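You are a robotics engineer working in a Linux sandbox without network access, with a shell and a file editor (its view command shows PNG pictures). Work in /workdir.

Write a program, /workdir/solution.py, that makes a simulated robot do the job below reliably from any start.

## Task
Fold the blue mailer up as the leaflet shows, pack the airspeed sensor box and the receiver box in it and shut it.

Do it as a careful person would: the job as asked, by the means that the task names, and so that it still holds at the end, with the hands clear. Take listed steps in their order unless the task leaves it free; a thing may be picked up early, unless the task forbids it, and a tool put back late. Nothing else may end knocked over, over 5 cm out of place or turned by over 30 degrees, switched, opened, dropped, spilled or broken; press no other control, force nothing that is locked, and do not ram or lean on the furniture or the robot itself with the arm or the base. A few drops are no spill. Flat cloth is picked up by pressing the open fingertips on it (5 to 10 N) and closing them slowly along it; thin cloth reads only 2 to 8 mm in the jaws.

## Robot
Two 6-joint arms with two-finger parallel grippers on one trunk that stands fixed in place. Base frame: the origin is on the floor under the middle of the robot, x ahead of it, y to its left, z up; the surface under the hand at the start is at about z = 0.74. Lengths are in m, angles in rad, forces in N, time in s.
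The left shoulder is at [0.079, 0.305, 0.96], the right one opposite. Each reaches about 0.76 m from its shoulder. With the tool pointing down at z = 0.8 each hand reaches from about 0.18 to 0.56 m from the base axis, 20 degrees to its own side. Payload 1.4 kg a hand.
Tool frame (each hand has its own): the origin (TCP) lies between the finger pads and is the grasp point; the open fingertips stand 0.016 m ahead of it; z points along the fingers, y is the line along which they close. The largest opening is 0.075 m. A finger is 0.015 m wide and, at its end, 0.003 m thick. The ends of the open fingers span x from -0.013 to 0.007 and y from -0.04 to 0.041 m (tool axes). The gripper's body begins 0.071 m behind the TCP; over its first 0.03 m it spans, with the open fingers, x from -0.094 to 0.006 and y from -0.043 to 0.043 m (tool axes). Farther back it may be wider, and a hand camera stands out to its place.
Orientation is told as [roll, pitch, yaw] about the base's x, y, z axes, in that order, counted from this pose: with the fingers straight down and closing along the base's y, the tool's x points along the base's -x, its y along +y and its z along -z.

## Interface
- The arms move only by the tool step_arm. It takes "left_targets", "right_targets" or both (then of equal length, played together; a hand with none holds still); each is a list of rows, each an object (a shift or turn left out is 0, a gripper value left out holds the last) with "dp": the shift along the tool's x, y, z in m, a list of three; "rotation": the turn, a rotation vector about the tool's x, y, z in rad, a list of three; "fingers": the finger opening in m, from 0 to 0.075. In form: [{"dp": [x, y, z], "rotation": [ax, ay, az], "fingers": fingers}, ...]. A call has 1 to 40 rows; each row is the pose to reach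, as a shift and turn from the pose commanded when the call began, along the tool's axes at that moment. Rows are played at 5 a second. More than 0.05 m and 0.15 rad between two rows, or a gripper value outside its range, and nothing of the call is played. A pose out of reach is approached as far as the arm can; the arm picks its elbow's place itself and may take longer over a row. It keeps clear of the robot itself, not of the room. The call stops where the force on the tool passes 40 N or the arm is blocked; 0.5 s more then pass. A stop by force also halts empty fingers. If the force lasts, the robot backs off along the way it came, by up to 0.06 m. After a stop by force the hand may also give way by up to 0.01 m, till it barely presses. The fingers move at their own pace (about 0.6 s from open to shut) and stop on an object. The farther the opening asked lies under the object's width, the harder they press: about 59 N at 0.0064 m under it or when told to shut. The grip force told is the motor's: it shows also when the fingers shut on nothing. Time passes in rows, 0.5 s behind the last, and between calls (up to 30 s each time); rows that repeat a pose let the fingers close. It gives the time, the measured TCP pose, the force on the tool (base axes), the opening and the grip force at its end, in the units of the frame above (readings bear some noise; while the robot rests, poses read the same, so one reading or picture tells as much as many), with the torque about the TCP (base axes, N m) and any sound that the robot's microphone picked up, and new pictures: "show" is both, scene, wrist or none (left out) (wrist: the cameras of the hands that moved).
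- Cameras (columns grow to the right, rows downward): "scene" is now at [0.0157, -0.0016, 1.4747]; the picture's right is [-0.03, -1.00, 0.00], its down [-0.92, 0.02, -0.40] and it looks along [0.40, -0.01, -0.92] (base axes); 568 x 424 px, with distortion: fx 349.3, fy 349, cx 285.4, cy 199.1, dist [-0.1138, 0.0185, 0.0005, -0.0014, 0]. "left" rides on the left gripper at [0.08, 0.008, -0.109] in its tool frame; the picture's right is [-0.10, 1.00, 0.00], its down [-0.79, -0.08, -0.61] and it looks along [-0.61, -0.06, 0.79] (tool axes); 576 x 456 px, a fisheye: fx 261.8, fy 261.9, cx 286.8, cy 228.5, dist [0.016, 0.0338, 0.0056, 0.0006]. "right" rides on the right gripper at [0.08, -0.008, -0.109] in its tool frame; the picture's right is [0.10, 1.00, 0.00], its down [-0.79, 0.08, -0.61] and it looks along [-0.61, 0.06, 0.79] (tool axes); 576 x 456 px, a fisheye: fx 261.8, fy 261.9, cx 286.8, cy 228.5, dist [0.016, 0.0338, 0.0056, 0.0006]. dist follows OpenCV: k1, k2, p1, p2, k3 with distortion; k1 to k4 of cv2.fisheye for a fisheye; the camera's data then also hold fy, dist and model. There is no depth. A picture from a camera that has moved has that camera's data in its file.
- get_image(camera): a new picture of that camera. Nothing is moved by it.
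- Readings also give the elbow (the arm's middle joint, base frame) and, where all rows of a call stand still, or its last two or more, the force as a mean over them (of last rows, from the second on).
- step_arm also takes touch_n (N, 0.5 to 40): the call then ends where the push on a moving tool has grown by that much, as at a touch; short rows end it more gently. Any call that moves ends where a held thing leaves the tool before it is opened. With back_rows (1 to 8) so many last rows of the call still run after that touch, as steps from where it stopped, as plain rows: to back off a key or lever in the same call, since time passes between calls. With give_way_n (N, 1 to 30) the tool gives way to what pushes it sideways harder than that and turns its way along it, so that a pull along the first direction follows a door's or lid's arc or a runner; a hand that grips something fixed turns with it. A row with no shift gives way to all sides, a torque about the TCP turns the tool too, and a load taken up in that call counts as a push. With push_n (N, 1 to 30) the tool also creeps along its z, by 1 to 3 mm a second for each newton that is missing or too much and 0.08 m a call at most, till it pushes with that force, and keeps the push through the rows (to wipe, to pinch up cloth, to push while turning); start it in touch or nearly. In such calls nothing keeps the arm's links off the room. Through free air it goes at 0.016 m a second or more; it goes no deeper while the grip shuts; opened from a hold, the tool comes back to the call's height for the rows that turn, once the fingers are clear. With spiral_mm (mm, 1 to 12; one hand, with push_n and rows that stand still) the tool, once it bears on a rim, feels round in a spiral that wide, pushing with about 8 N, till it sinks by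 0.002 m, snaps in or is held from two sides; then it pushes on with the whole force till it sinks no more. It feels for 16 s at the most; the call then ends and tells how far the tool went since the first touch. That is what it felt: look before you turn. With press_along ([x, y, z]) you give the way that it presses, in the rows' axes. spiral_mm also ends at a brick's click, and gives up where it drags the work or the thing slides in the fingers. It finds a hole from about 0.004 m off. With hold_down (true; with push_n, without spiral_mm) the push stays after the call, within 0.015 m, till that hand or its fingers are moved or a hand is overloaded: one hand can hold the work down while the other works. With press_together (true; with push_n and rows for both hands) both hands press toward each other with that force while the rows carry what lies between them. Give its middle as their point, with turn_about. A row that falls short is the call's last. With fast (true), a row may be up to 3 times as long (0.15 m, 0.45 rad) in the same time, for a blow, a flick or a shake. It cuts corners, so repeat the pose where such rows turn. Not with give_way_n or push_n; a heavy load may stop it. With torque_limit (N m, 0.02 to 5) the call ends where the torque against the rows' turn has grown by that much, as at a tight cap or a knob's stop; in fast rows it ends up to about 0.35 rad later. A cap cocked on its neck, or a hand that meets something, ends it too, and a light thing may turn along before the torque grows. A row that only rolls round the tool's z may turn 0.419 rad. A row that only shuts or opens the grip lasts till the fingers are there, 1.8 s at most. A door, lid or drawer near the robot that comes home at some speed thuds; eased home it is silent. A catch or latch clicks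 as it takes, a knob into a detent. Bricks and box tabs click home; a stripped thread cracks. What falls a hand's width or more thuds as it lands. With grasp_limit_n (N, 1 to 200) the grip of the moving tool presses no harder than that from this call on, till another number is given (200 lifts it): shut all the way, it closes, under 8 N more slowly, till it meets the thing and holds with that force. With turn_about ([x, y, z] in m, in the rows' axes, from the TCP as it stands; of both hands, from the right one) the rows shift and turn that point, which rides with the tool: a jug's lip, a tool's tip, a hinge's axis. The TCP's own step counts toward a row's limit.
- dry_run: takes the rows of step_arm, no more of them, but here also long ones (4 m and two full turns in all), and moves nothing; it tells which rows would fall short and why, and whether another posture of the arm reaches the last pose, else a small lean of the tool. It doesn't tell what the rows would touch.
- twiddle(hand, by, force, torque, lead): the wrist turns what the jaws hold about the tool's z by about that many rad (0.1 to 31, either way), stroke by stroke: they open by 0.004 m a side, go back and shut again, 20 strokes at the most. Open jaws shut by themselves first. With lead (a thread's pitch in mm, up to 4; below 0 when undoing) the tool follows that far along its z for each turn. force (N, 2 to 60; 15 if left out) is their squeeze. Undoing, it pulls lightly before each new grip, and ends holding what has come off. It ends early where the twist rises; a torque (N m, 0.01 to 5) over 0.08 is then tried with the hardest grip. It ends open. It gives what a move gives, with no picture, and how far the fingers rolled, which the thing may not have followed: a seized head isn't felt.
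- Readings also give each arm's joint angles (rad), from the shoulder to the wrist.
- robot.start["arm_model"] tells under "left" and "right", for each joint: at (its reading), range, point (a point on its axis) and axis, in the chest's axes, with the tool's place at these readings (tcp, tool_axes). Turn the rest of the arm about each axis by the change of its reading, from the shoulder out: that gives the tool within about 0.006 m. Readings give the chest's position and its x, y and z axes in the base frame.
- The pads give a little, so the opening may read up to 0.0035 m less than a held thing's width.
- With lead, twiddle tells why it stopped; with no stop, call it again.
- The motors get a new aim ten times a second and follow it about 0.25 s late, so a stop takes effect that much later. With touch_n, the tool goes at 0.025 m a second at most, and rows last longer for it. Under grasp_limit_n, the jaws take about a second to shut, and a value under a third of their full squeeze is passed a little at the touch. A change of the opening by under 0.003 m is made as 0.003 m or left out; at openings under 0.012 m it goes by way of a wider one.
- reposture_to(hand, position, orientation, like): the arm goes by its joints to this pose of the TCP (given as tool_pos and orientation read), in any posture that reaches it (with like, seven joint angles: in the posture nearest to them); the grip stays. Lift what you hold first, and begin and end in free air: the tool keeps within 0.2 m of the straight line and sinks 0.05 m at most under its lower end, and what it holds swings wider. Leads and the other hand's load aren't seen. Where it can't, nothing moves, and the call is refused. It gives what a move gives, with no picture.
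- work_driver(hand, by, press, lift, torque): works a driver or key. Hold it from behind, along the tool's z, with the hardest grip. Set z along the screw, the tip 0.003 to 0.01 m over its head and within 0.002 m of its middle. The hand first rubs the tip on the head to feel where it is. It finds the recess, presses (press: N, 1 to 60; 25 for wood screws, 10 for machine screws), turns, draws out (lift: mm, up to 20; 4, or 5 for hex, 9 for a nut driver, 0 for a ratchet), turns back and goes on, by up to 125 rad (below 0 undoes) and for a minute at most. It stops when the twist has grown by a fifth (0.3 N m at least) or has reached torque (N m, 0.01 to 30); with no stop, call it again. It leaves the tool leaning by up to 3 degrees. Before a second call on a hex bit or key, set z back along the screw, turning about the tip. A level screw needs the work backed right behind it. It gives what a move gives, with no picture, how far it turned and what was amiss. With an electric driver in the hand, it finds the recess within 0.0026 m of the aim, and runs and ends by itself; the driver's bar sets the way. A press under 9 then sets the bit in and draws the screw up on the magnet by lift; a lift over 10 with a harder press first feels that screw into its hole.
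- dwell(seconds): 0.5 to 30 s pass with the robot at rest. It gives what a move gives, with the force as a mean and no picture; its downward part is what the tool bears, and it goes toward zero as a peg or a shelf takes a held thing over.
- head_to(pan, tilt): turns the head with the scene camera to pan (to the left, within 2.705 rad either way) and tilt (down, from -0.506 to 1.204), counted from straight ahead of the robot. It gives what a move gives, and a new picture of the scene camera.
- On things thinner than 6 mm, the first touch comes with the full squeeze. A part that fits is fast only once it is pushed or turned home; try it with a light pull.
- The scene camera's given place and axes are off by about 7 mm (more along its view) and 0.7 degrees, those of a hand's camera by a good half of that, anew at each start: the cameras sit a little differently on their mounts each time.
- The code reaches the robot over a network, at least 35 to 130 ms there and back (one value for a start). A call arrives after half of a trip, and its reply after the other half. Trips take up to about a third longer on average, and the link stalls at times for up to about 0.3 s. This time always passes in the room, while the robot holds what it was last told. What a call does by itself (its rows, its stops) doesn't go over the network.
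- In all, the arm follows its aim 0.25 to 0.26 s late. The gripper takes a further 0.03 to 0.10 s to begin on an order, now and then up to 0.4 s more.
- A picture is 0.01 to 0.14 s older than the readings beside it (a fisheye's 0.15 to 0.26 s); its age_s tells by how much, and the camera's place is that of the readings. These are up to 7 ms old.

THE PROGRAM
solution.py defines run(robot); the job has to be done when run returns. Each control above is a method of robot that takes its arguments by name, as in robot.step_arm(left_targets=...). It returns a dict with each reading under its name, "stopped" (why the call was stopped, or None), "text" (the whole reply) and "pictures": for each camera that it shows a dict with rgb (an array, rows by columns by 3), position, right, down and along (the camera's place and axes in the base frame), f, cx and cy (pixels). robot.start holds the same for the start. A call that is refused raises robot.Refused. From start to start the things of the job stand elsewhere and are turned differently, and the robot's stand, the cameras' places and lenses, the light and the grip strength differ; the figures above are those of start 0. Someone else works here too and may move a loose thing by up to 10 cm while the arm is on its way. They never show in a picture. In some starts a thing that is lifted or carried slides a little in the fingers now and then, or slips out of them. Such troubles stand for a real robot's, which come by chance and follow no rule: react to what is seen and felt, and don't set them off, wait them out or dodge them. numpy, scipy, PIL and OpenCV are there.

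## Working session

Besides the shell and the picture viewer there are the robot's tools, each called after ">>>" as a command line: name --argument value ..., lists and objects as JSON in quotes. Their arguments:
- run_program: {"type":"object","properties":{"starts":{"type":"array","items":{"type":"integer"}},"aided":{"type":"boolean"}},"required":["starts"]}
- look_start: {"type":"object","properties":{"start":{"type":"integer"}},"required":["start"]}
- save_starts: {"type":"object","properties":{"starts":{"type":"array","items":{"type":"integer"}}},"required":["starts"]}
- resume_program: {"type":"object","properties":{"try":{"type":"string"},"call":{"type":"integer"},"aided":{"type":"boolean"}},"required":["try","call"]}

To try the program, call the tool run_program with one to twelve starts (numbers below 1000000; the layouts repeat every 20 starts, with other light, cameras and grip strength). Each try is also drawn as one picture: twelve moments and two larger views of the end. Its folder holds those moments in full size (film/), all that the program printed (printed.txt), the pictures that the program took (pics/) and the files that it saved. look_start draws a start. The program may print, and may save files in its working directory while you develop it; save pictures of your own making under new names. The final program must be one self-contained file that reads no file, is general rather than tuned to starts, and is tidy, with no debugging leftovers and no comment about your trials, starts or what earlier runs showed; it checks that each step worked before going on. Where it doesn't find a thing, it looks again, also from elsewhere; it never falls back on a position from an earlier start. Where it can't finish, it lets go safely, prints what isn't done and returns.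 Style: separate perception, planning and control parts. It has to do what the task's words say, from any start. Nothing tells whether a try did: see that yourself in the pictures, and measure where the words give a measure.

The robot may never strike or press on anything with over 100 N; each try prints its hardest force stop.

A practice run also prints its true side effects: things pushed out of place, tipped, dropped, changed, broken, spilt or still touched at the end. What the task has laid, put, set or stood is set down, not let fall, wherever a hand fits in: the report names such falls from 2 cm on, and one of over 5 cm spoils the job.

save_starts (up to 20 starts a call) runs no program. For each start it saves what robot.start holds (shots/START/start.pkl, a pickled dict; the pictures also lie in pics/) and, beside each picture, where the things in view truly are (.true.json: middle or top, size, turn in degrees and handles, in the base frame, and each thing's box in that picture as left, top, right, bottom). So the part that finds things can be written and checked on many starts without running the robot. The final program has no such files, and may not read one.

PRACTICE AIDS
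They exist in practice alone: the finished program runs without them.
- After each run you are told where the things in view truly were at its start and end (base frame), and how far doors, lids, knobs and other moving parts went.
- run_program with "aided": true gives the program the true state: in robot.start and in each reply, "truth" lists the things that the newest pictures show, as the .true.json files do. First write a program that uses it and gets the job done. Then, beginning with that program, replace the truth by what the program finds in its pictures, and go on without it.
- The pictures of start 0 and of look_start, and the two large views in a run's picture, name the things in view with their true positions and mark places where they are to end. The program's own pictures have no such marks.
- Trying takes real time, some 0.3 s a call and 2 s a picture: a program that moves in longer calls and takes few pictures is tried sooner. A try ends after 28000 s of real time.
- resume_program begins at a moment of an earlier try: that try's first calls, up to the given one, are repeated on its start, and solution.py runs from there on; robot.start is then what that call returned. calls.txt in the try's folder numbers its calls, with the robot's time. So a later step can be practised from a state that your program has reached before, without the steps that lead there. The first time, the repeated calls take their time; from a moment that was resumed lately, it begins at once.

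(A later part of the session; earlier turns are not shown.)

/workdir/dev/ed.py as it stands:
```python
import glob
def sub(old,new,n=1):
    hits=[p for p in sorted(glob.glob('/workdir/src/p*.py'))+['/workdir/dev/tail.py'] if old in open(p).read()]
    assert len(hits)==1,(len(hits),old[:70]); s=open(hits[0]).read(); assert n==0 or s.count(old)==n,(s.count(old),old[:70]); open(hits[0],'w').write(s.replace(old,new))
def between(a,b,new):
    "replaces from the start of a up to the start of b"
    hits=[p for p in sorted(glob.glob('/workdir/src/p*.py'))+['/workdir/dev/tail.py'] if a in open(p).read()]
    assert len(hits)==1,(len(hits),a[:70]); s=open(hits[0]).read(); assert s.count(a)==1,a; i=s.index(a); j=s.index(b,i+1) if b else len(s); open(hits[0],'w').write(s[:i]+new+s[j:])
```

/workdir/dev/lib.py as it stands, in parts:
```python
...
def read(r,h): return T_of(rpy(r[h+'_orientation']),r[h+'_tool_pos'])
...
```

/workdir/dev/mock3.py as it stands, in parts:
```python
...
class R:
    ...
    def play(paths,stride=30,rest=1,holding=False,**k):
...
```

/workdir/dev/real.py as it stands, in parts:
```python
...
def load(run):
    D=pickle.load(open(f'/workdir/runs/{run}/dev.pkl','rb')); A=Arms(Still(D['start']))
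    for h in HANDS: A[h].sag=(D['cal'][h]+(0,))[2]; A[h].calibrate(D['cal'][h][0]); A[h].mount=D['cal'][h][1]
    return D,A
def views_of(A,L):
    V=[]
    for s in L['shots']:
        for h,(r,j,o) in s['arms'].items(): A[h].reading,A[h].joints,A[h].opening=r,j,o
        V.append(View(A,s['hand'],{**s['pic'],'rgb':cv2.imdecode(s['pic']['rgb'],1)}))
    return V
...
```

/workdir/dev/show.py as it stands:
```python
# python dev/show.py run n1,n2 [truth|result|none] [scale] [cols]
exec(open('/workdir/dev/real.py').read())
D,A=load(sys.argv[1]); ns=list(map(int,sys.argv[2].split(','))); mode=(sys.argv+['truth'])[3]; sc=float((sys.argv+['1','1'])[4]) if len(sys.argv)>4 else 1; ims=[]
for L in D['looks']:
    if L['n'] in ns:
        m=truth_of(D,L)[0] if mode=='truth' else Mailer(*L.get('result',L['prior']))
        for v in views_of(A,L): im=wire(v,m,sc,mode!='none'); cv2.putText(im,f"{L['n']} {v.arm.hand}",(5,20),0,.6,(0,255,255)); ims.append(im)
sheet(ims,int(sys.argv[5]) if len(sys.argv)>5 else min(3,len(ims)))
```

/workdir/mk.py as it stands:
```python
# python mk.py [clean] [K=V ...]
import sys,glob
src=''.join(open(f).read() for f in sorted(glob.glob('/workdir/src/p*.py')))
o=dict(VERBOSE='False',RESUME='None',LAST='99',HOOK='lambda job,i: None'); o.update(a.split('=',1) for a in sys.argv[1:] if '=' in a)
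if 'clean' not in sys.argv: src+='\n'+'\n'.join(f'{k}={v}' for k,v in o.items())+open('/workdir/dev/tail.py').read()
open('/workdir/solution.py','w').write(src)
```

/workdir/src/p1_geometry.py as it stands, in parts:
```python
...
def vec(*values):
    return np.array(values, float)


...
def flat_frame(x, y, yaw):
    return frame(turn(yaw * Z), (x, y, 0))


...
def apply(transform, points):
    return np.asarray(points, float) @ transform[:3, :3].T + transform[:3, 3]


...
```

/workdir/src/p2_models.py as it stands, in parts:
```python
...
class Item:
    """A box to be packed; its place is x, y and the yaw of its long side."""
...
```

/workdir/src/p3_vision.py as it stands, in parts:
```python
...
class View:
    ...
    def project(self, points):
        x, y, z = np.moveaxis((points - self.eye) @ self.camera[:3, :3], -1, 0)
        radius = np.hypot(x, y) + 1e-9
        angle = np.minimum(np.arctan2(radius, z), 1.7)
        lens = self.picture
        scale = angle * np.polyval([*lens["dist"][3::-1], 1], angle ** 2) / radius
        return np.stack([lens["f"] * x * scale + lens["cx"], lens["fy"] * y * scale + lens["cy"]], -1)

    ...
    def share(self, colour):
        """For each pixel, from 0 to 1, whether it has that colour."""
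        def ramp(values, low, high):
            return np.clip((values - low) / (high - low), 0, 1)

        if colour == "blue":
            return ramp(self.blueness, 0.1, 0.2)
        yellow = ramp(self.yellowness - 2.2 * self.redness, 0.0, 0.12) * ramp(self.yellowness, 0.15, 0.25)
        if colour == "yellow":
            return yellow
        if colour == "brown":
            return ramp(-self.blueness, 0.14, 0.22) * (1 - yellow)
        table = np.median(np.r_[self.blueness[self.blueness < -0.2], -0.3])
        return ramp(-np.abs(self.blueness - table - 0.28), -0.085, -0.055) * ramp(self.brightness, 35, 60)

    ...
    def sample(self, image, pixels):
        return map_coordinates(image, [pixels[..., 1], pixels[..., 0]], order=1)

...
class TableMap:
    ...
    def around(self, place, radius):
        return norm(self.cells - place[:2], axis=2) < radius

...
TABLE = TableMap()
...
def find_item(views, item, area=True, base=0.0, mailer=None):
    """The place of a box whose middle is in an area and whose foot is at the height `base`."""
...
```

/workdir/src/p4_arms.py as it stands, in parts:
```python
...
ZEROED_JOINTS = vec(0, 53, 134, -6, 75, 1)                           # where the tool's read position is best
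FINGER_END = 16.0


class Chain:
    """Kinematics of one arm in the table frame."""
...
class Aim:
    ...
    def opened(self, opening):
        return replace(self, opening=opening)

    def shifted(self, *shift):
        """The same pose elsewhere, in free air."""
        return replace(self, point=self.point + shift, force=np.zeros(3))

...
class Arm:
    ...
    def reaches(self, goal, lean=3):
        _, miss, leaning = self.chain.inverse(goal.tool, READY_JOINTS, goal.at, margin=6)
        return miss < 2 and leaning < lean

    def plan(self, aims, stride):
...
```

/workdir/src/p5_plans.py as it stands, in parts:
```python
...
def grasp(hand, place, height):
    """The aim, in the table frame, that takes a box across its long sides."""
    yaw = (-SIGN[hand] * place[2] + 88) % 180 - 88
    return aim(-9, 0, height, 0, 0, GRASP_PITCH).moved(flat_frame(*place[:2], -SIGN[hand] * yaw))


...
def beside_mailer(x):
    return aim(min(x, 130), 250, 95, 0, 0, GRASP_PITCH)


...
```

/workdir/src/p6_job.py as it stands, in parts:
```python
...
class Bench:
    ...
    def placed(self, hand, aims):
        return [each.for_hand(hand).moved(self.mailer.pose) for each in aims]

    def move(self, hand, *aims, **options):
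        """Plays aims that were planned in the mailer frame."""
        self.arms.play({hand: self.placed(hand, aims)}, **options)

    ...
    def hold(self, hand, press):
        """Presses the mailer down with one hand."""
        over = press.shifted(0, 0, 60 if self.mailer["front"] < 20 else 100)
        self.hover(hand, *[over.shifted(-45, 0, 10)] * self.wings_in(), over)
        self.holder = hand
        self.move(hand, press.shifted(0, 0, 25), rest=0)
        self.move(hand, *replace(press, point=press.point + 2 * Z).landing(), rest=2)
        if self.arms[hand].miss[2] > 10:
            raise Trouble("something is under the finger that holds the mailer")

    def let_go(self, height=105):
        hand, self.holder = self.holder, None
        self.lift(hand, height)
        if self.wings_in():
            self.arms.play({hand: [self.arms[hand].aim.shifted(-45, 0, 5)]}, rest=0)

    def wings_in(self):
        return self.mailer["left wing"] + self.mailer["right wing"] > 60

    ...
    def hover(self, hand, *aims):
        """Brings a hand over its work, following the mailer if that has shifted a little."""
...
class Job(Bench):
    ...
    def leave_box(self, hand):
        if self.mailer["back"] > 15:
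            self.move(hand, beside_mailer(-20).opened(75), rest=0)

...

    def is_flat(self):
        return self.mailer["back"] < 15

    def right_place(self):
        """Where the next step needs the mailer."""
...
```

```bash
cd /workdir; ls runs | tail -20; cat runs/088_start1/printed.txt | head -60; cat runs/088_start4/printed.txt | head -60
```

```text
083_start12
083_start2
083_start7
084_start0
084_start10
084_start3
084_start5
085_start10
086_start11
086_start14
086_start5
086_start8
087_start11
087_start15
087_start17
087_start8
088_start1
088_start4
088_start6
088_start9
survey @0 (238 -31 -0) 
drag_mailer @36 (270 -18 5) 
set_aside white @42 (270 -18 5) 
set aside (receiver box): the receiver box is not to be seen
set_aside yellow @54 (269 -18 5) F=1 B=1 L=-0 T=-1 lW=0 rW=0
set_aside yellow @80 
FAILED 80 TypeError("can't multiply sequence by non-int of type 'numpy.bool'") Traceback (most recent call last):
  File "solution.py", line 2013, in run
    try: job.attempt(*step)
         ~~~~~~~~~~~^^^^^^^
  File "solution.py", line 1904, in attempt
    step(*arguments)
    ~~~~^^^^^^^^^^^^
  File "solution.py", line 1558, in set_aside
    hand = self.pick(item)
  File "solution.py", line 1468, in pick
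    way = self.placed(hand, [beside_mailer(item.place[0] - self.mailer.place[0])]) * (self.mailer["back"] > 15)
          ~~~~~~~~~~~~~~~~~~~~~~~~~~~~~~~~~~~~~~~~~~~~~~~~~~~~~~~~~~~~~~~~~~~~~~~~~^~~~~~~~~~~~~~~~~~~~~~~~~~~~
TypeError: can't multiply sequence by non-int of type 'numpy.bool'

survey @0 (263 83 -2) 
drag_mailer @36 (267 63 4) 
  !! 48 ["left hand out of reach, approached as far as the arm can: row 17 (row 17: the arm would meet the robot's body;"]
set aside (airspeed sensor box): a row fell short
  !! 49 ["left hand out of reach, approached as far as the arm can: row 2 (row 2: the arm would meet the robot's body; s"]
  !! 51 ["left hand out of reach, approached as far as the arm can: row 1 (row 1: the arm would meet the robot's body; s"]
  !! 52 ["left hand out of reach, approached as far as the arm can: row 1 (row 1: the arm would meet the robot's body; s"]
set_aside white @42 (267 63 4) F=1 B=1 L=-0 T=-1 lW=0 rW=0
set_aside white @72 
FAILED 72 TypeError("can't multiply sequence by non-int of type 'numpy.bool'") Traceback (most recent call last):
  File "solution.py", line 2013, in run
    try: job.attempt(*step)
         ~~~~~~~~~~~^^^^^^^
  File "solution.py", line 1904, in attempt
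    step(*arguments)
    ~~~~^^^^^^^^^^^^
  File "solution.py", line 1558, in set_aside
    hand = self.pick(item)
  File "solution.py", line 1468, in pick
    way = self.placed(hand, [beside_mailer(item.place[0] - self.mailer.place[0])]) * (self.mailer["back"] > 15)
          ~~~~~~~~~~~~~~~~~~~~~~~~~~~~~~~~~~~~~~~~~~~~~~~~~~~~~~~~~~~~~~~~~~~~~~~~~^~~~~~~~~~~~~~~~~~~~~~~~~~~~
TypeError: can't multiply sequence by non-int of type 'numpy.bool'
```

```bash
cd /workdir; python - <<'E'
import pickle,numpy as np
np.set_printoptions(precision=0,suppress=True,linewidth=200)
D=pickle.load(open('runs/088_start1/dev.pkl','rb'))
for L in D['looks']: print(L['n'],L['step'],[s['hand'] for s in L['shots']],L['items'],{k:(np.array(v['centre'])*1000,v['yaw']) for k,v in L['truth'].items() if k in('receiver box','airspeed sensor box')})
E
python dev/tr.py 088_start4 42 72; grep -n "" runs/088_start4/calls.txt | sed -n 44,54p | cut -c1-400
```

```text
3 survey ['left', 'right'] [None, None] {'airspeed sensor box': (array([468., 168., 749.]), -36.0), 'receiver box': (array([ 489., -219.,  749.]), 60.0)}
6 survey ['left', 'right'] [None, None] {'airspeed sensor box': (array([468., 168., 749.]), -36.0), 'receiver box': (array([ 489., -219.,  749.]), 60.0)}
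9 survey ['left', 'right'] [None, None] {'airspeed sensor box': (array([468., 168., 749.]), -36.0), 'receiver box': (array([ 489., -219.,  749.]), 60.0)}
12 survey ['left', 'right'] [None, None] {'airspeed sensor box': (array([468., 168., 749.]), -36.0), 'receiver box': (array([ 489., -219.,  749.]), 60.0)}
15 survey ['left', 'right'] [None, None] {'airspeed sensor box': (array([468., 168., 749.]), -36.0), 'receiver box': (array([ 489., -219.,  749.]), 60.0)}
18 survey ['left', 'right'] [None, None] {'airspeed sensor box': (array([468., 168., 749.]), -36.0), 'receiver box': (array([ 489., -219.,  749.]), 60.0)}
21 survey ['left', 'right'] [None, None] {'airspeed sensor box': (array([468., 168., 749.]), -36.0), 'receiver box': (array([ 489., -219.,  749.]), 60.0)}
24 survey ['left', 'right'] [None, None] {'airspeed sensor box': (array([468., 168., 749.]), -36.0), 'receiver box': (array([ 489., -219.,  749.]), 60.0)}
27 survey ['left', 'right'] [None, None] {'airspeed sensor box': (array([468., 168., 749.]), -36.0), 'receiver box': (array([ 489., -219.,  749.]), 60.0)}
30 survey ['left', 'right'] [None, None] {'airspeed sensor box': (array([468., 168., 749.]), -36.0), 'receiver box': (array([ 489., -219.,  749.]), 60.0)}
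36 survey ['left', 'right'] [array([470., 168., 145.]), array([ 491., -219.,   62.])] {'airspeed sensor box': (array([468., 168., 749.]), -36.0), 'receiver box': (array([ 489., -219.,  749.]), 60.0)}
42 drag_mailer ['left', 'right'] [array([470., 168., 145.]), array([ 491., -219.,   62.])] {'airspeed sensor box': (array([468., 168., 749.]), -36.0), 'receiver box': (array([ 489., -219.,  749.]), 60.0)}
44 set_aside white ['left'] [None, array([ 491., -219.,   62.])] {'airspeed sensor box': (array([468., 168., 749.]), -36.0), 'receiver box': (array([ 489., -219.,  749.]), 60.0)}
46 set_aside white ['left'] [None, array([ 491., -219.,   62.])] {'airspeed sensor box': (array([468., 168., 749.]), -36.0), 'receiver box': (array([ 489., -219.,  749.]), 60.0)}
54 set_aside white ['left', 'right'] [array([544., 196.,  -0.]), array([ 491., -219.,   62.])] {'airspeed sensor box': (array([540., 194., 749.]), 0.0), 'receiver box': (array([ 489., -219.,  749.]), 60.0)}
56 set_aside yellow ['right'] [array([544., 196.,  -0.]), None] {'airspeed sensor box': (array([540., 194., 749.]), 0.0), 'receiver box': (array([ 489., -219.,  749.]), 60.0)}
58 set_aside yellow ['right'] [array([544., 196.,  -0.]), None] {'airspeed sensor box': (array([540., 194., 749.]), 0.0), 'receiver box': (array([ 489., -219.,  749.]), 60.0)}
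65 set_aside yellow ['left', 'right'] [array([544., 196.,  -0.]), None] {'airspeed sensor box': (array([540., 194., 749.]), 0.0), 'receiver box': (array([ 489., -219.,  749.]), 60.0)}
68 set_aside yellow ['left', 'right'] [array([544., 196.,  -0.]), None] {'airspeed sensor box': (array([540., 194., 749.]), 0.0), 'receiver box': (array([ 489., -219.,  749.]), 60.0)}
71 set_aside yellow ['left', 'right'] [array([544., 196.,  -0.]), None] {'airspeed sensor box': (array([540., 194., 749.]), 0.0), 'receiver box': (array([ 489., -219.,  749.]), 60.0)}
74 set_aside yellow ['left', 'right'] [array([544., 196.,  -0.]), None] {'airspeed sensor box': (array([540., 194., 749.]), 0.0), 'receiver box': (array([ 489., -219.,  749.]), 60.0)}
77 set_aside yellow ['left', 'right'] [array([544., 196.,  -0.]), None] {'airspeed sensor box': (array([540., 194., 749.]), 0.0), 'receiver box': (array([ 489., -219.,  749.]), 60.0)}
80 set_aside yellow ['left', 'right'] [array([544., 196.,  -0.]), None] {'airspeed sensor box': (array([540., 194., 749.]), 0.0), 'receiver box': (array([ 489., -219.,  749.]), 60.0)}
-- set_aside white
43 t52 l[378 378 75] m[1 -2 -1] w75 |   
45 t55 l[375 372 5] m[-0 -1 -0] w68 |   
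47 t58 l[375 372 5] m[1 -1 -0] w47 g13 |   
50 t65 l[305 373 29] m[0 -0 0] w67 |   
53 t68 l[305 373 110] m[-1 0 1] w67 |   
54 t70 l[309 223 140] m[-1 0 1] w74 r[331 -106 140] m[-1 -0 -1] w75 |   
58 t75 l[308 168 165] m[-1 1 0] w74 r[322 -51 165] m[0 0 0] w75 |   B=-0
61 t77 l[353 331 170] m[-1 -0 -1] w74 r[387 -208 170] m[-2 -2 -0] w75 |   B=1
64 t79 l[442 347 150] m[-0 -0 0] w74 r[478 -212 150] m[1 -1 -0] w75 |   
67 t83 l[314 309 190] m[-1 0 0] w74 r[346 -190 190] m[-1 -0 0] w75 |   
70 t85 l[310 223 140] m[-1 -1 0] w74 r[331 -106 140] m[-3 0 0] w75 |   
44:44 52.2 s get_image
45:45 54.8 s step_arm
46:46 54.8 s get_image
47:47 58.0 s step_arm
48:48 62.0 s step_arm
49:49 63.0 s step_arm
50:50 64.7 s step_arm
51:51 65.5 s step_arm
52:52 66.3 s step_arm
53:53 67.8 s step_arm
54:54 70.2 s step_arm
```

```bash
cd /workdir; python dev/show.py 088_start1 44,46,56,58 none 1 2
```

```text
(no output)
```

View /workdir/tmp/a.png

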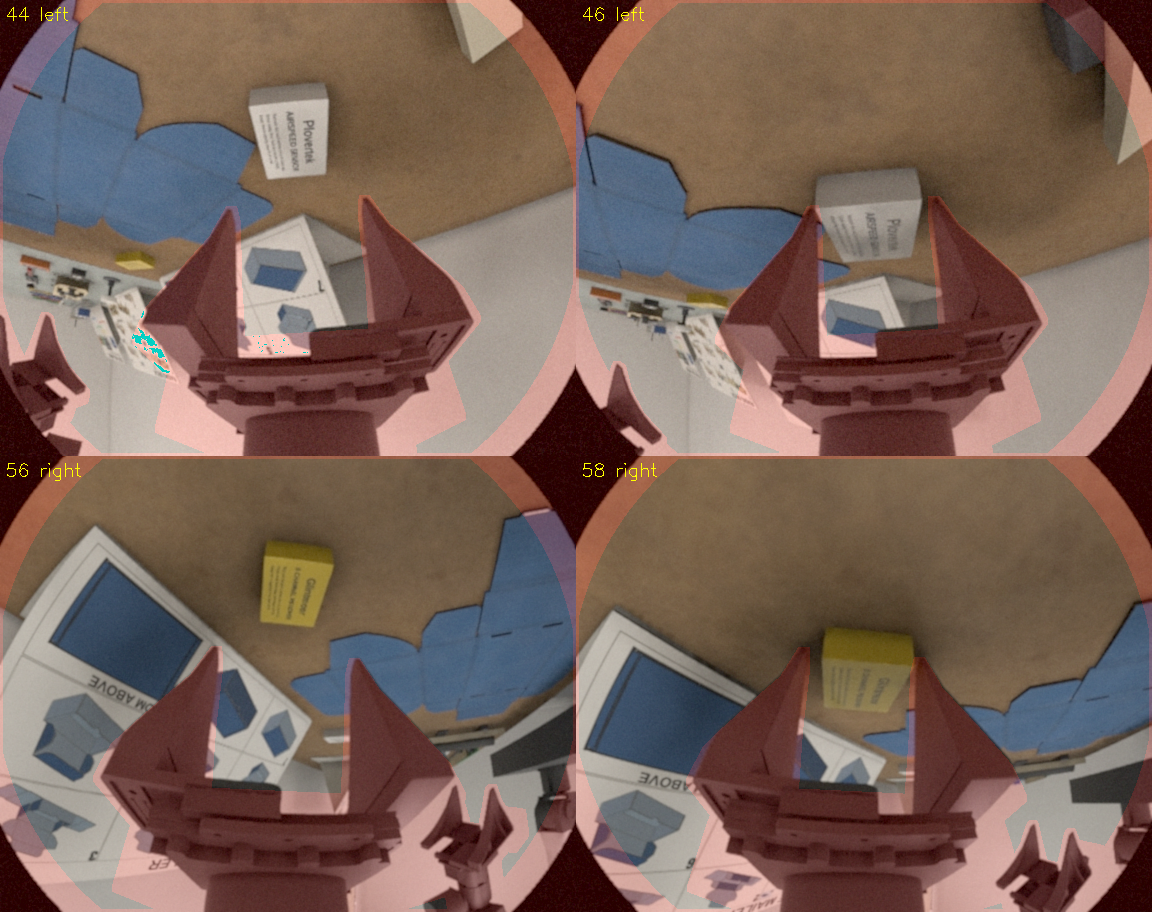

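```bash
cd /workdir; cat > tmp/q.py <<'E'
exec(open('/workdir/dev/real.py').read())
D,A=load('088_start1')
items=[Item("a","white",vec(76,48,19)),Item("r","yellow",vec(64,42,18))]
for L in D['looks']:
    if L['n'] in (44,46,56,58):
        V=views_of(A,L); it=items[L['n']>50]; p=vec(491,-219,62) if L['n']>50 else vec(470,168,145)
        votes=TABLE.votes(V,[it.colour],it.size[2]); 
        i,j=((p[:2]-TABLE.CORNER)/4).astype(int)
        print(L['n']); print('\n'.join(''.join(' .:*#'[int(v*4.99)] for v in r) for r in votes[i-16:i+17:2,j-16:j+17]))
        try: print(find_item(V,it,TABLE.around(p,130)))
        except Trouble as t: print(t)
E
python tmp/q.py; sed -n 1,60p dev/geo.py
```

```text
44
                                 
                                 
                   ::            
                ###:#.#.         
               ########*##       
              ###########::*     
           .###############      
           ###############       
  :      ###############         
.       ###############          
      .##############*           
        ############             
          .########              
             .###                
                                 
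                                 
                                 
[471. 167. 144.]
46
                                 
                     #           
                   :: ::#        
                ##..:..#:*##     
              :######*..:*:#.    
             ###########::::     
            ###############      
           ###############       
         ###############         
        ###############          
      *##############            
       :############             
          *#######               
            .#*##                
                                 
                                 
                                 
[474.  164.5 144. ]
56
                                 
                                 
                                 
                                 
         ####                    
        ########.                
      :#############             
     *#################          
     #####################       
        #################:       
           :############*        
               ########          
                  .###           
                                 
                                 
                                 
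                                 
[ 490.  -219.5   61.5]
58
                                 
                                 
                                 
                                 
      ######                     
     ########***                 
    ########*#*.:**.             
   ########*::**:  ***:          
     .####*::#*. :*:  :***       
         :***::::*: .**#*.       
             #::.::**:.          
                ***#**:          
                   .*:           
                                 
                                 
                                 
                                 
the r is not to be seen
from lib import *
from scipy.spatial import ConvexHull
MM=1e-3
def rect(x0,x1,y0,y1): return [(x0,y0),(x1,y0),(x1,y1),(x0,y1)]
def sym(p): return p+[(x,-y) for x,y in p[::-1]]
PAN={}   # name: parent, hinge point, axis, outline
PAN['base']=(None,None,None,rect(-56.4,56.4,-93.2,93.2))
PAN['F']=('base',(-56.4,0),(0,1),sym([(-109.5,0),(-112.4,7),(-119.5,10),(-119.5,90),(-56.4,90)]))
PAN['B']=('base',(56.4,0),(0,-1),rect(56.4,119.3,-90,90))
PAN['L']=('B',(119.3,0),(0,-1),rect(119.3,229.2,-82,82))
PAN['T']=('L',(229.2,0),(0,-1),sym([(229.2,77.6),(268,77.6),(278,75),(285.3,67.6),(288,57.6)]))
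for c,s in (('l',1),('r',-1)):
    m=lambda p:[(x,s*y) for x,y in p]
    ear=[(59.6,90),(117.2,90),(115.6,119),(101.2,141.6),(60,141.6)]
    PAN[c+'BE']=('B',(0,s*90),(s,0),m(ear)); PAN[c+'FE']=('F',(0,s*90),(s,0),m([(-x,y) for x,y in ear]))
    PAN[c+'O']=('base',(0,s*93.2),(s,0),m(rect(-57.2,57.2,93.2,156.3)))
    PAN[c+'P']=(c+'O',(0,s*156.3),(s,0),m(rect(-53.4,53.4,156.3,163)))
    PAN[c+'I']=(c+'P',(0,s*163),(s,0),m([(-53.4,163),(53.4,163),(50.6,223.6),(-50.6,223.6)]))
    PAN[c+'W']=('L',(0,s*82),(s,0),m([(120.4,82),(126.8,100),(135,111.5),(144,120),(156,129),(168.8,136),(204,136),(223,84),(223,82)]))
def frames(a):
    T={}
    for n,(par,p,ax,_) in PAN.items():
        if par is None: T[n]=np.eye(4); continue
        p=np.array([*p,1.3])*MM; R=expm(np.radians(a.get(n,0))*np.array([*ax,0.])); T[n]=T[par]@T_of(R,p-R@p)
    return T
def polys(a):
    T=frames(a); return {n:app(T[n],np.c_[np.array(v[3]),np.full(len(v[3]),1.3)]*MM) for n,v in PAN.items()}
def _grid(o):
    o=np.array(o,np.float32); lo,hi=o.min(0),o.max(0)
    P=[(x,y) for x in np.arange(lo[0],hi[0],4) for y in np.arange(lo[1],hi[1],4) if cv2.pointPolygonTest(o,(float(x),float(y)),False)>0]
    for a,b in zip(o,np.roll(o,-1,0)): P+=list(a+(b-a)*np.linspace(0,1,int(np.linalg.norm(b-a)/2)+2)[:,None])
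    return np.c_[np.array(P),np.full(len(P),1.3)]*MM
GRID={n:_grid(v[3]) for n,v in PAN.items()}
def boxp(x0,x1,y0,y1,z0,z1): return np.array([(x,y,z) for x in(x0,x1) for y in(y0,y1) for z in(z0,z1)],float)
def parts(w):
    w=w*500; o={}
    for s,c in ((1,'+'),(-1,'-')):
        sec=lambda z,x0,x1,t:[(x,s*(w+y),z) for x in(x0,x1) for y in(0,t)]
        o['tip'+c]=np.array(sec(12,-8,3,2.3)+sec(0,-18,4,4))
        o['fin'+c]=np.array(sec(0,-18,4,4)+sec(-12,-29,4,6)+sec(-42,-55,6,17))
        o['root'+c]=np.array(sec(-42,-55,6,17)+sec(-58,-99,7,23)+sec(-72,-99,8,max(43-w,8) if w>16 else 27))
    o['body']=boxp(-94,6,-43,43,-101,-71)
    t=np.arange(8)*np.pi/4; o['motor']=np.array([(-44+33*np.cos(a),33*np.sin(a),z) for a in t for z in(-101,-270)])
    Rc=Ry(-37.7); o['cam']=boxp(-21,21,-21,21,-25,0)@Rc.T+[80,0,-109]
    o['stalk']=np.vstack([boxp(-15,-10,-6,6,-150,-140),boxp(85,90,-6,6,-145,-135)])
    return {k:v*MM for k,v in o.items()}
def clear(T,w,a,lim=0.008,skip=('tip',)):
    Fr=frames(a); out=[]; Ti=inv(T)
    for k,V in parts(w).items():
        if k.startswith(skip): continue
        E=ConvexHull(V).equations
        z=app(T,V)[:,2].min()
        if z<lim and not k.startswith('fin'): out.append((k,'table',z))
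        for n in PAN:
            d=(app(Ti@Fr[n],GRID[n])@E[:,:3].T+E[:,3]).max(1).min()-0.0013
            if d<lim: out.append((k,n,d))
    return ' '.join(f'{k}/{n}:{d*1e3:.0f}' for k,n,d in sorted(out,key=lambda o:o[2])[:5])
def handgap(T1,w1,T2,w2):
    best=(9,)
    for k,V in parts(w1).items():
```

```bash
cd /workdir; cat > tmp/q.py <<'E'
exec(open('/workdir/dev/real.py').read())
items=[Item("airspeed sensor box","white",vec(76,48,19)),Item("receiver box","yellow",vec(64,42,18))]
for run in ['088_start1','088_start4','088_start6','088_start9','087_start8','087_start15','087_start11','087_start17','086_start5','086_start14','084_start0','084_start3','083_start2','083_start7','083_start12']:
  try: D,A=load(run)
  except Exception as e: print(run,repr(e)); continue
  out=[]
  for L in D['looks']:
    if 'receiver box' not in L['truth']: continue
    t=L['truth']['receiver box']
    if t['centre'][2]>0.755: continue
    p=apply(D['G'],[*(1000*np.array(t['centre'][:2])),0])[:2]; pl=np.r_[p,t['yaw']]; it=items[1]
    g=np.dstack(np.meshgrid(*[np.linspace(-.35,.35,9)*s for s in it.size[:2]],it.size[2])).reshape(-1,3); P=apply(flat_frame(*pl),g)
    for v in views_of(A,L):
        px=v.project(P)
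        if norm(v.eye-P[40])>260 or v.sample(v.usable,px).mean()<.95: continue
        y,r,b=(np.median(v.sample(im,px)) for im in (v.yellowness,v.redness,v.brightness))
        tb=(v.blueness<-0.2)&(v.usable>0)
        out.append((v.sample(v.share('yellow'),px).mean(),y,r,b,np.median(v.yellowness[tb]),np.median(v.redness[tb]),np.percentile(v.redness[tb]-.5*v.yellowness[tb],5),np.median(v.brightness[tb]),L['n']))
  out.sort(); print(run,len(out)); 
  for o in out[:2]+out[-1:]: print('   ',np.array(o))
E
python tmp/q.py
```

```text
088_start1 4
    [ 0.6  0.3  0.1 70.2  0.2  0.1 -0.  60.2 58. ]
    [ 1.   0.4  0.1 72.3  0.2  0.1 -0.1 53.3 18. ]
    [  1.    0.5   0.1 101.6   0.2   0.1  -0.1  64.2  15. ]
088_start4 4
    [  1.    0.5   0.1 103.4   0.2   0.1  -0.1  66.   24. ]
    [  1.    0.5   0.1 111.2   0.2   0.1  -0.2  78.3  18. ]
    [ 1.   0.5  0.1 82.2  0.2  0.1 -0.1 63.   9. ]
088_start6 0
088_start9 0
087_start8 8
    [  1.    0.4   0.1  69.5   0.2   0.2  -0.1  54.4 292. ]
    [  1.    0.4   0.1  69.9   0.2   0.2  -0.1  57.7 290. ]
    [ 1.   0.7  0.1 96.5  0.2  0.2 -0.2 61.6 18. ]
087_start15 4
    [ 1.   0.4  0.1 86.6  0.2  0.1 -0.1 76.3 18. ]
    [  1.    0.4   0.1  87.5   0.2   0.1  -0.1  65.7 293. ]
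    [  1.    0.5   0.1 107.4   0.2   0.1  -0.1  66.7  15. ]
087_start11 1
    [ 1.   0.4  0.1 99.   0.2  0.1 -0.1 69.8 55. ]
    [ 1.   0.4  0.1 99.   0.2  0.1 -0.1 69.8 55. ]
087_start17 3
    [  1.    0.5   0.1  79.3   0.2   0.1  -0.1  56.  289. ]
    [ 1.   0.5  0.1 87.8  0.2  0.1 -0.1 59.4 50. ]
    [  1.    0.5   0.1  61.2   0.2   0.1   0.   57.1 315. ]
086_start5 7
    [ 1.   0.5  0.1 87.8  0.2  0.1 -0.2 77.3 21. ]
    [  1.    0.5   0.1  85.9   0.2   0.1  -0.1  67.6 298. ]
    [  1.    0.7   0.1 115.    0.2   0.1  -0.2  75.9  15. ]
086_start14 2
    [  1.    0.5   0.1 105.6   0.2   0.1  -0.2  67.  284. ]
    [  1.    0.5   0.1 116.6   0.2   0.1  -0.2  78.8  35. ]
    [  1.    0.5   0.1 116.6   0.2   0.1  -0.2  78.8  35. ]
084_start0 1
    [  1.    0.5   0.1  97.9   0.2   0.1  -0.1  63.  301. ]
    [  1.    0.5   0.1  97.9   0.2   0.1  -0.1  63.  301. ]
084_start3 2
    [  1.    0.4   0.1 102.    0.2   0.1  -0.1  71.4  55. ]
    [  1.    0.4   0.1  90.9   0.2   0.1  -0.2  63.6 310. ]
    [  1.    0.4   0.1  90.9   0.2   0.1  -0.2  63.6 310. ]
083_start2 2
    [ 1.   0.5  0.1 91.4  0.2  0.1 -0.1 63.9 41. ]
    [  1.    0.5   0.1 113.8   0.2   0.1  -0.1  58.8  12. ]
    [  1.    0.5   0.1 113.8   0.2   0.1  -0.1  58.8  12. ]
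083_start7 0
083_start12 1
    [  1.    0.5   0.1 107.1   0.2   0.2  -0.1  80.9  65. ]
    [  1.    0.5   0.1 107.1   0.2   0.2  -0.1  80.9  65. ]
```

```bash
cd /workdir; sed -i 's/^items=/np.set_printoptions(precision=3)\nitems=/; s/for o in out\[:2\]+out\[-1:\]/for o in sorted(out,key=lambda o:o[1]-2.2*o[2])[:1]/' tmp/q.py; python tmp/q.py
```

```text
088_start1 4
    [ 0.608  0.251  0.078 70.174  0.185  0.134 -0.044 60.169 58.   ]
088_start4 4
    [  1.      0.457   0.064 103.421   0.162   0.108  -0.148  65.978  24.   ]
088_start6 0
088_start9 0
087_start8 8
    [  0.996   0.426   0.114  69.908   0.217   0.156  -0.098  57.663 290.   ]
087_start15 4
    [ 0.991  0.411  0.109 86.594  0.171  0.144 -0.113 76.346 18.   ]
087_start11 1
    [ 1.     0.447  0.086 98.991  0.181  0.128 -0.131 69.831 55.   ]
087_start17 3
    [  1.      0.465   0.094  79.306   0.197   0.137  -0.125  56.032 289.   ]
086_start5 7
    [ 1.     0.413  0.087 87.869  0.185  0.129 -0.116 65.206 35.   ]
086_start14 2
    [  1.      0.492   0.094 105.57    0.213   0.14   -0.15   66.956 284.   ]
084_start0 1
    [  1.      0.468   0.084  97.855   0.165   0.12   -0.15   63.006 301.   ]
084_start3 2
    [  1.      0.416   0.058 102.019   0.156   0.097  -0.143  71.384  55.   ]
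083_start2 2
    [ 1.     0.451  0.08  91.393  0.175  0.117 -0.142 63.944 41.   ]
083_start7 0
083_start12 1
    [  1.      0.473   0.111 107.133   0.195   0.158  -0.118  80.872  65.   ]
```

```bash
cd /workdir; cat > tmp/e1.py <<'E'
import sys; sys.path.insert(0,'/workdir/dev')
from ed import *
sub("ramp(self.yellowness - 2.2 * self.redness, 0.0, 0.12) * ramp(self.yellowness, 0.15, 0.25)","ramp(self.yellowness - 2.2 * self.redness, 0.0, 0.06) * ramp(self.yellowness, 0.14, 0.2)")
E
python tmp/e1.py; cat > tmp/q2.py <<'E'
exec(open('/workdir/dev/real.py').read())
np.set_printoptions(precision=3)
for run in ['088_start1','088_start4','088_start6','088_start9','087_start8','087_start15','087_start11','087_start17','086_start5','086_start14','084_start0','084_start3','083_start2','083_start7','083_start12']:
    D,A=load(run); o=[]
    for L in D['looks'][:10:3]:
        for v in views_of(A,L):
            tb=(cv2.medianBlur(v.blueness,5)<-0.2)&(v.usable>0)&(cv2.blur(v.yellowness,(9,9))<.3)
            o.append(v.share('yellow')[tb].mean())
    print(run,np.array(o))
E
python tmp/q2.py; python tmp/q.py | head -3
```

```text
088_start1 [0.    0.001 0.001 0.001 0.001 0.    0.    0.   ]
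088_start4 [0.    0.002 0.007 0.001 0.007 0.002 0.002 0.002]
088_start6 [0.    0.    0.002 0.    0.001 0.002 0.001 0.   ]
088_start9 [0.    0.002 0.001 0.003 0.001 0.002 0.001 0.002]
087_start8 [0.    0.003 0.001 0.001 0.001 0.    0.001 0.001]
087_start15 [0.001 0.002 0.003 0.    0.004 0.001 0.001 0.002]
087_start11 [0.001 0.    0.    0.001 0.001 0.    0.001 0.   ]
087_start17 [0.001 0.001 0.001 0.002 0.001 0.001 0.001 0.001]
086_start5 [0.001 0.001 0.006 0.002 0.009 0.001 0.002 0.001]
086_start14 [0.    0.005 0.002 0.001 0.003 0.002 0.001 0.004]
084_start0 [0.001 0.001 0.001 0.001 0.001 0.    0.001 0.001]
084_start3 [0.001 0.002 0.001 0.002 0.004 0.002 0.001 0.001]
083_start2 [0.001 0.    0.003 0.    0.006 0.001 0.002 0.001]
083_start7 [0.    0.001 0.002 0.002 0.003 0.001 0.001 0.001]
083_start12 [0.001 0.    0.001 0.001 0.001 0.    0.001 0.   ]
088_start1 4
    [ 0.936  0.251  0.078 70.174  0.185  0.134 -0.044 60.169 58.   ]
088_start4 4
```

```bash
cd /workdir; cat > tmp/e1.py <<'E'
import sys; sys.path.insert(0,'/workdir/dev')
from ed import *
sub("""        self.hover(hand, *[over.shifted(-45, 0, 10)] * self.wings_in(), over)
""","""        if self.wings_in():
            self.move(hand, over.shifted(-45, 0, 10), rest=0)
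        self.hover(hand, over)
""")
sub("""        way = self.placed(hand, [beside_mailer(item.place[0] - self.mailer.place[0])]) * (self.mailer["back"] > 15)
        self.arms.play({hand: [each.opened(75) for each in way + [grasp(hand, item.place, 75)]]}, rest=3)
""","""        if not self.is_flat():
            self.move(hand, beside_mailer(item.place[0] - self.mailer.place[0]).opened(75), rest=0)
        self.arms.play({hand: [grasp(hand, item.place, 75).opened(75)]}, rest=3)
""")
sub("""    def is_flat(self):
        return self.mailer["back"] < 15

""","")
sub("""    def wings_in(self):""","""    def is_flat(self):
        return self.mailer["back"] < 15

    def wings_in(self):""")
sub("""        if self.mailer["back"] > 15:
            self.move(hand, beside_mailer(-20)""","""        if not self.is_flat():
            self.move(hand, beside_mailer(-20)""")
sub("""        return miss < 2 and leaning < lean
""","""        return miss < 2 and leaning < lean and apply(goal.tool, CAMERA)[0] > TRUNK_X
""")
sub("""FINGER_END = 16.0
""","""FINGER_END = 16.0
CAMERA = vec(80, 0, -109)
TRUNK_X = 200.0                                                      # a camera nearer than this may meet the trunk
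""")
E
python tmp/e1.py; python mk.py; python dev/mock3.py -60,40
```

```text
-60.0 12 fold_tuck [] {'lean': (10, 'r')} 
time 781
40.0 1 fold_back_wall [] {'lean': (4, 'l')} 
40.0 12 fold_tuck [] {'lean': (9, 'l')} 
time 781
```

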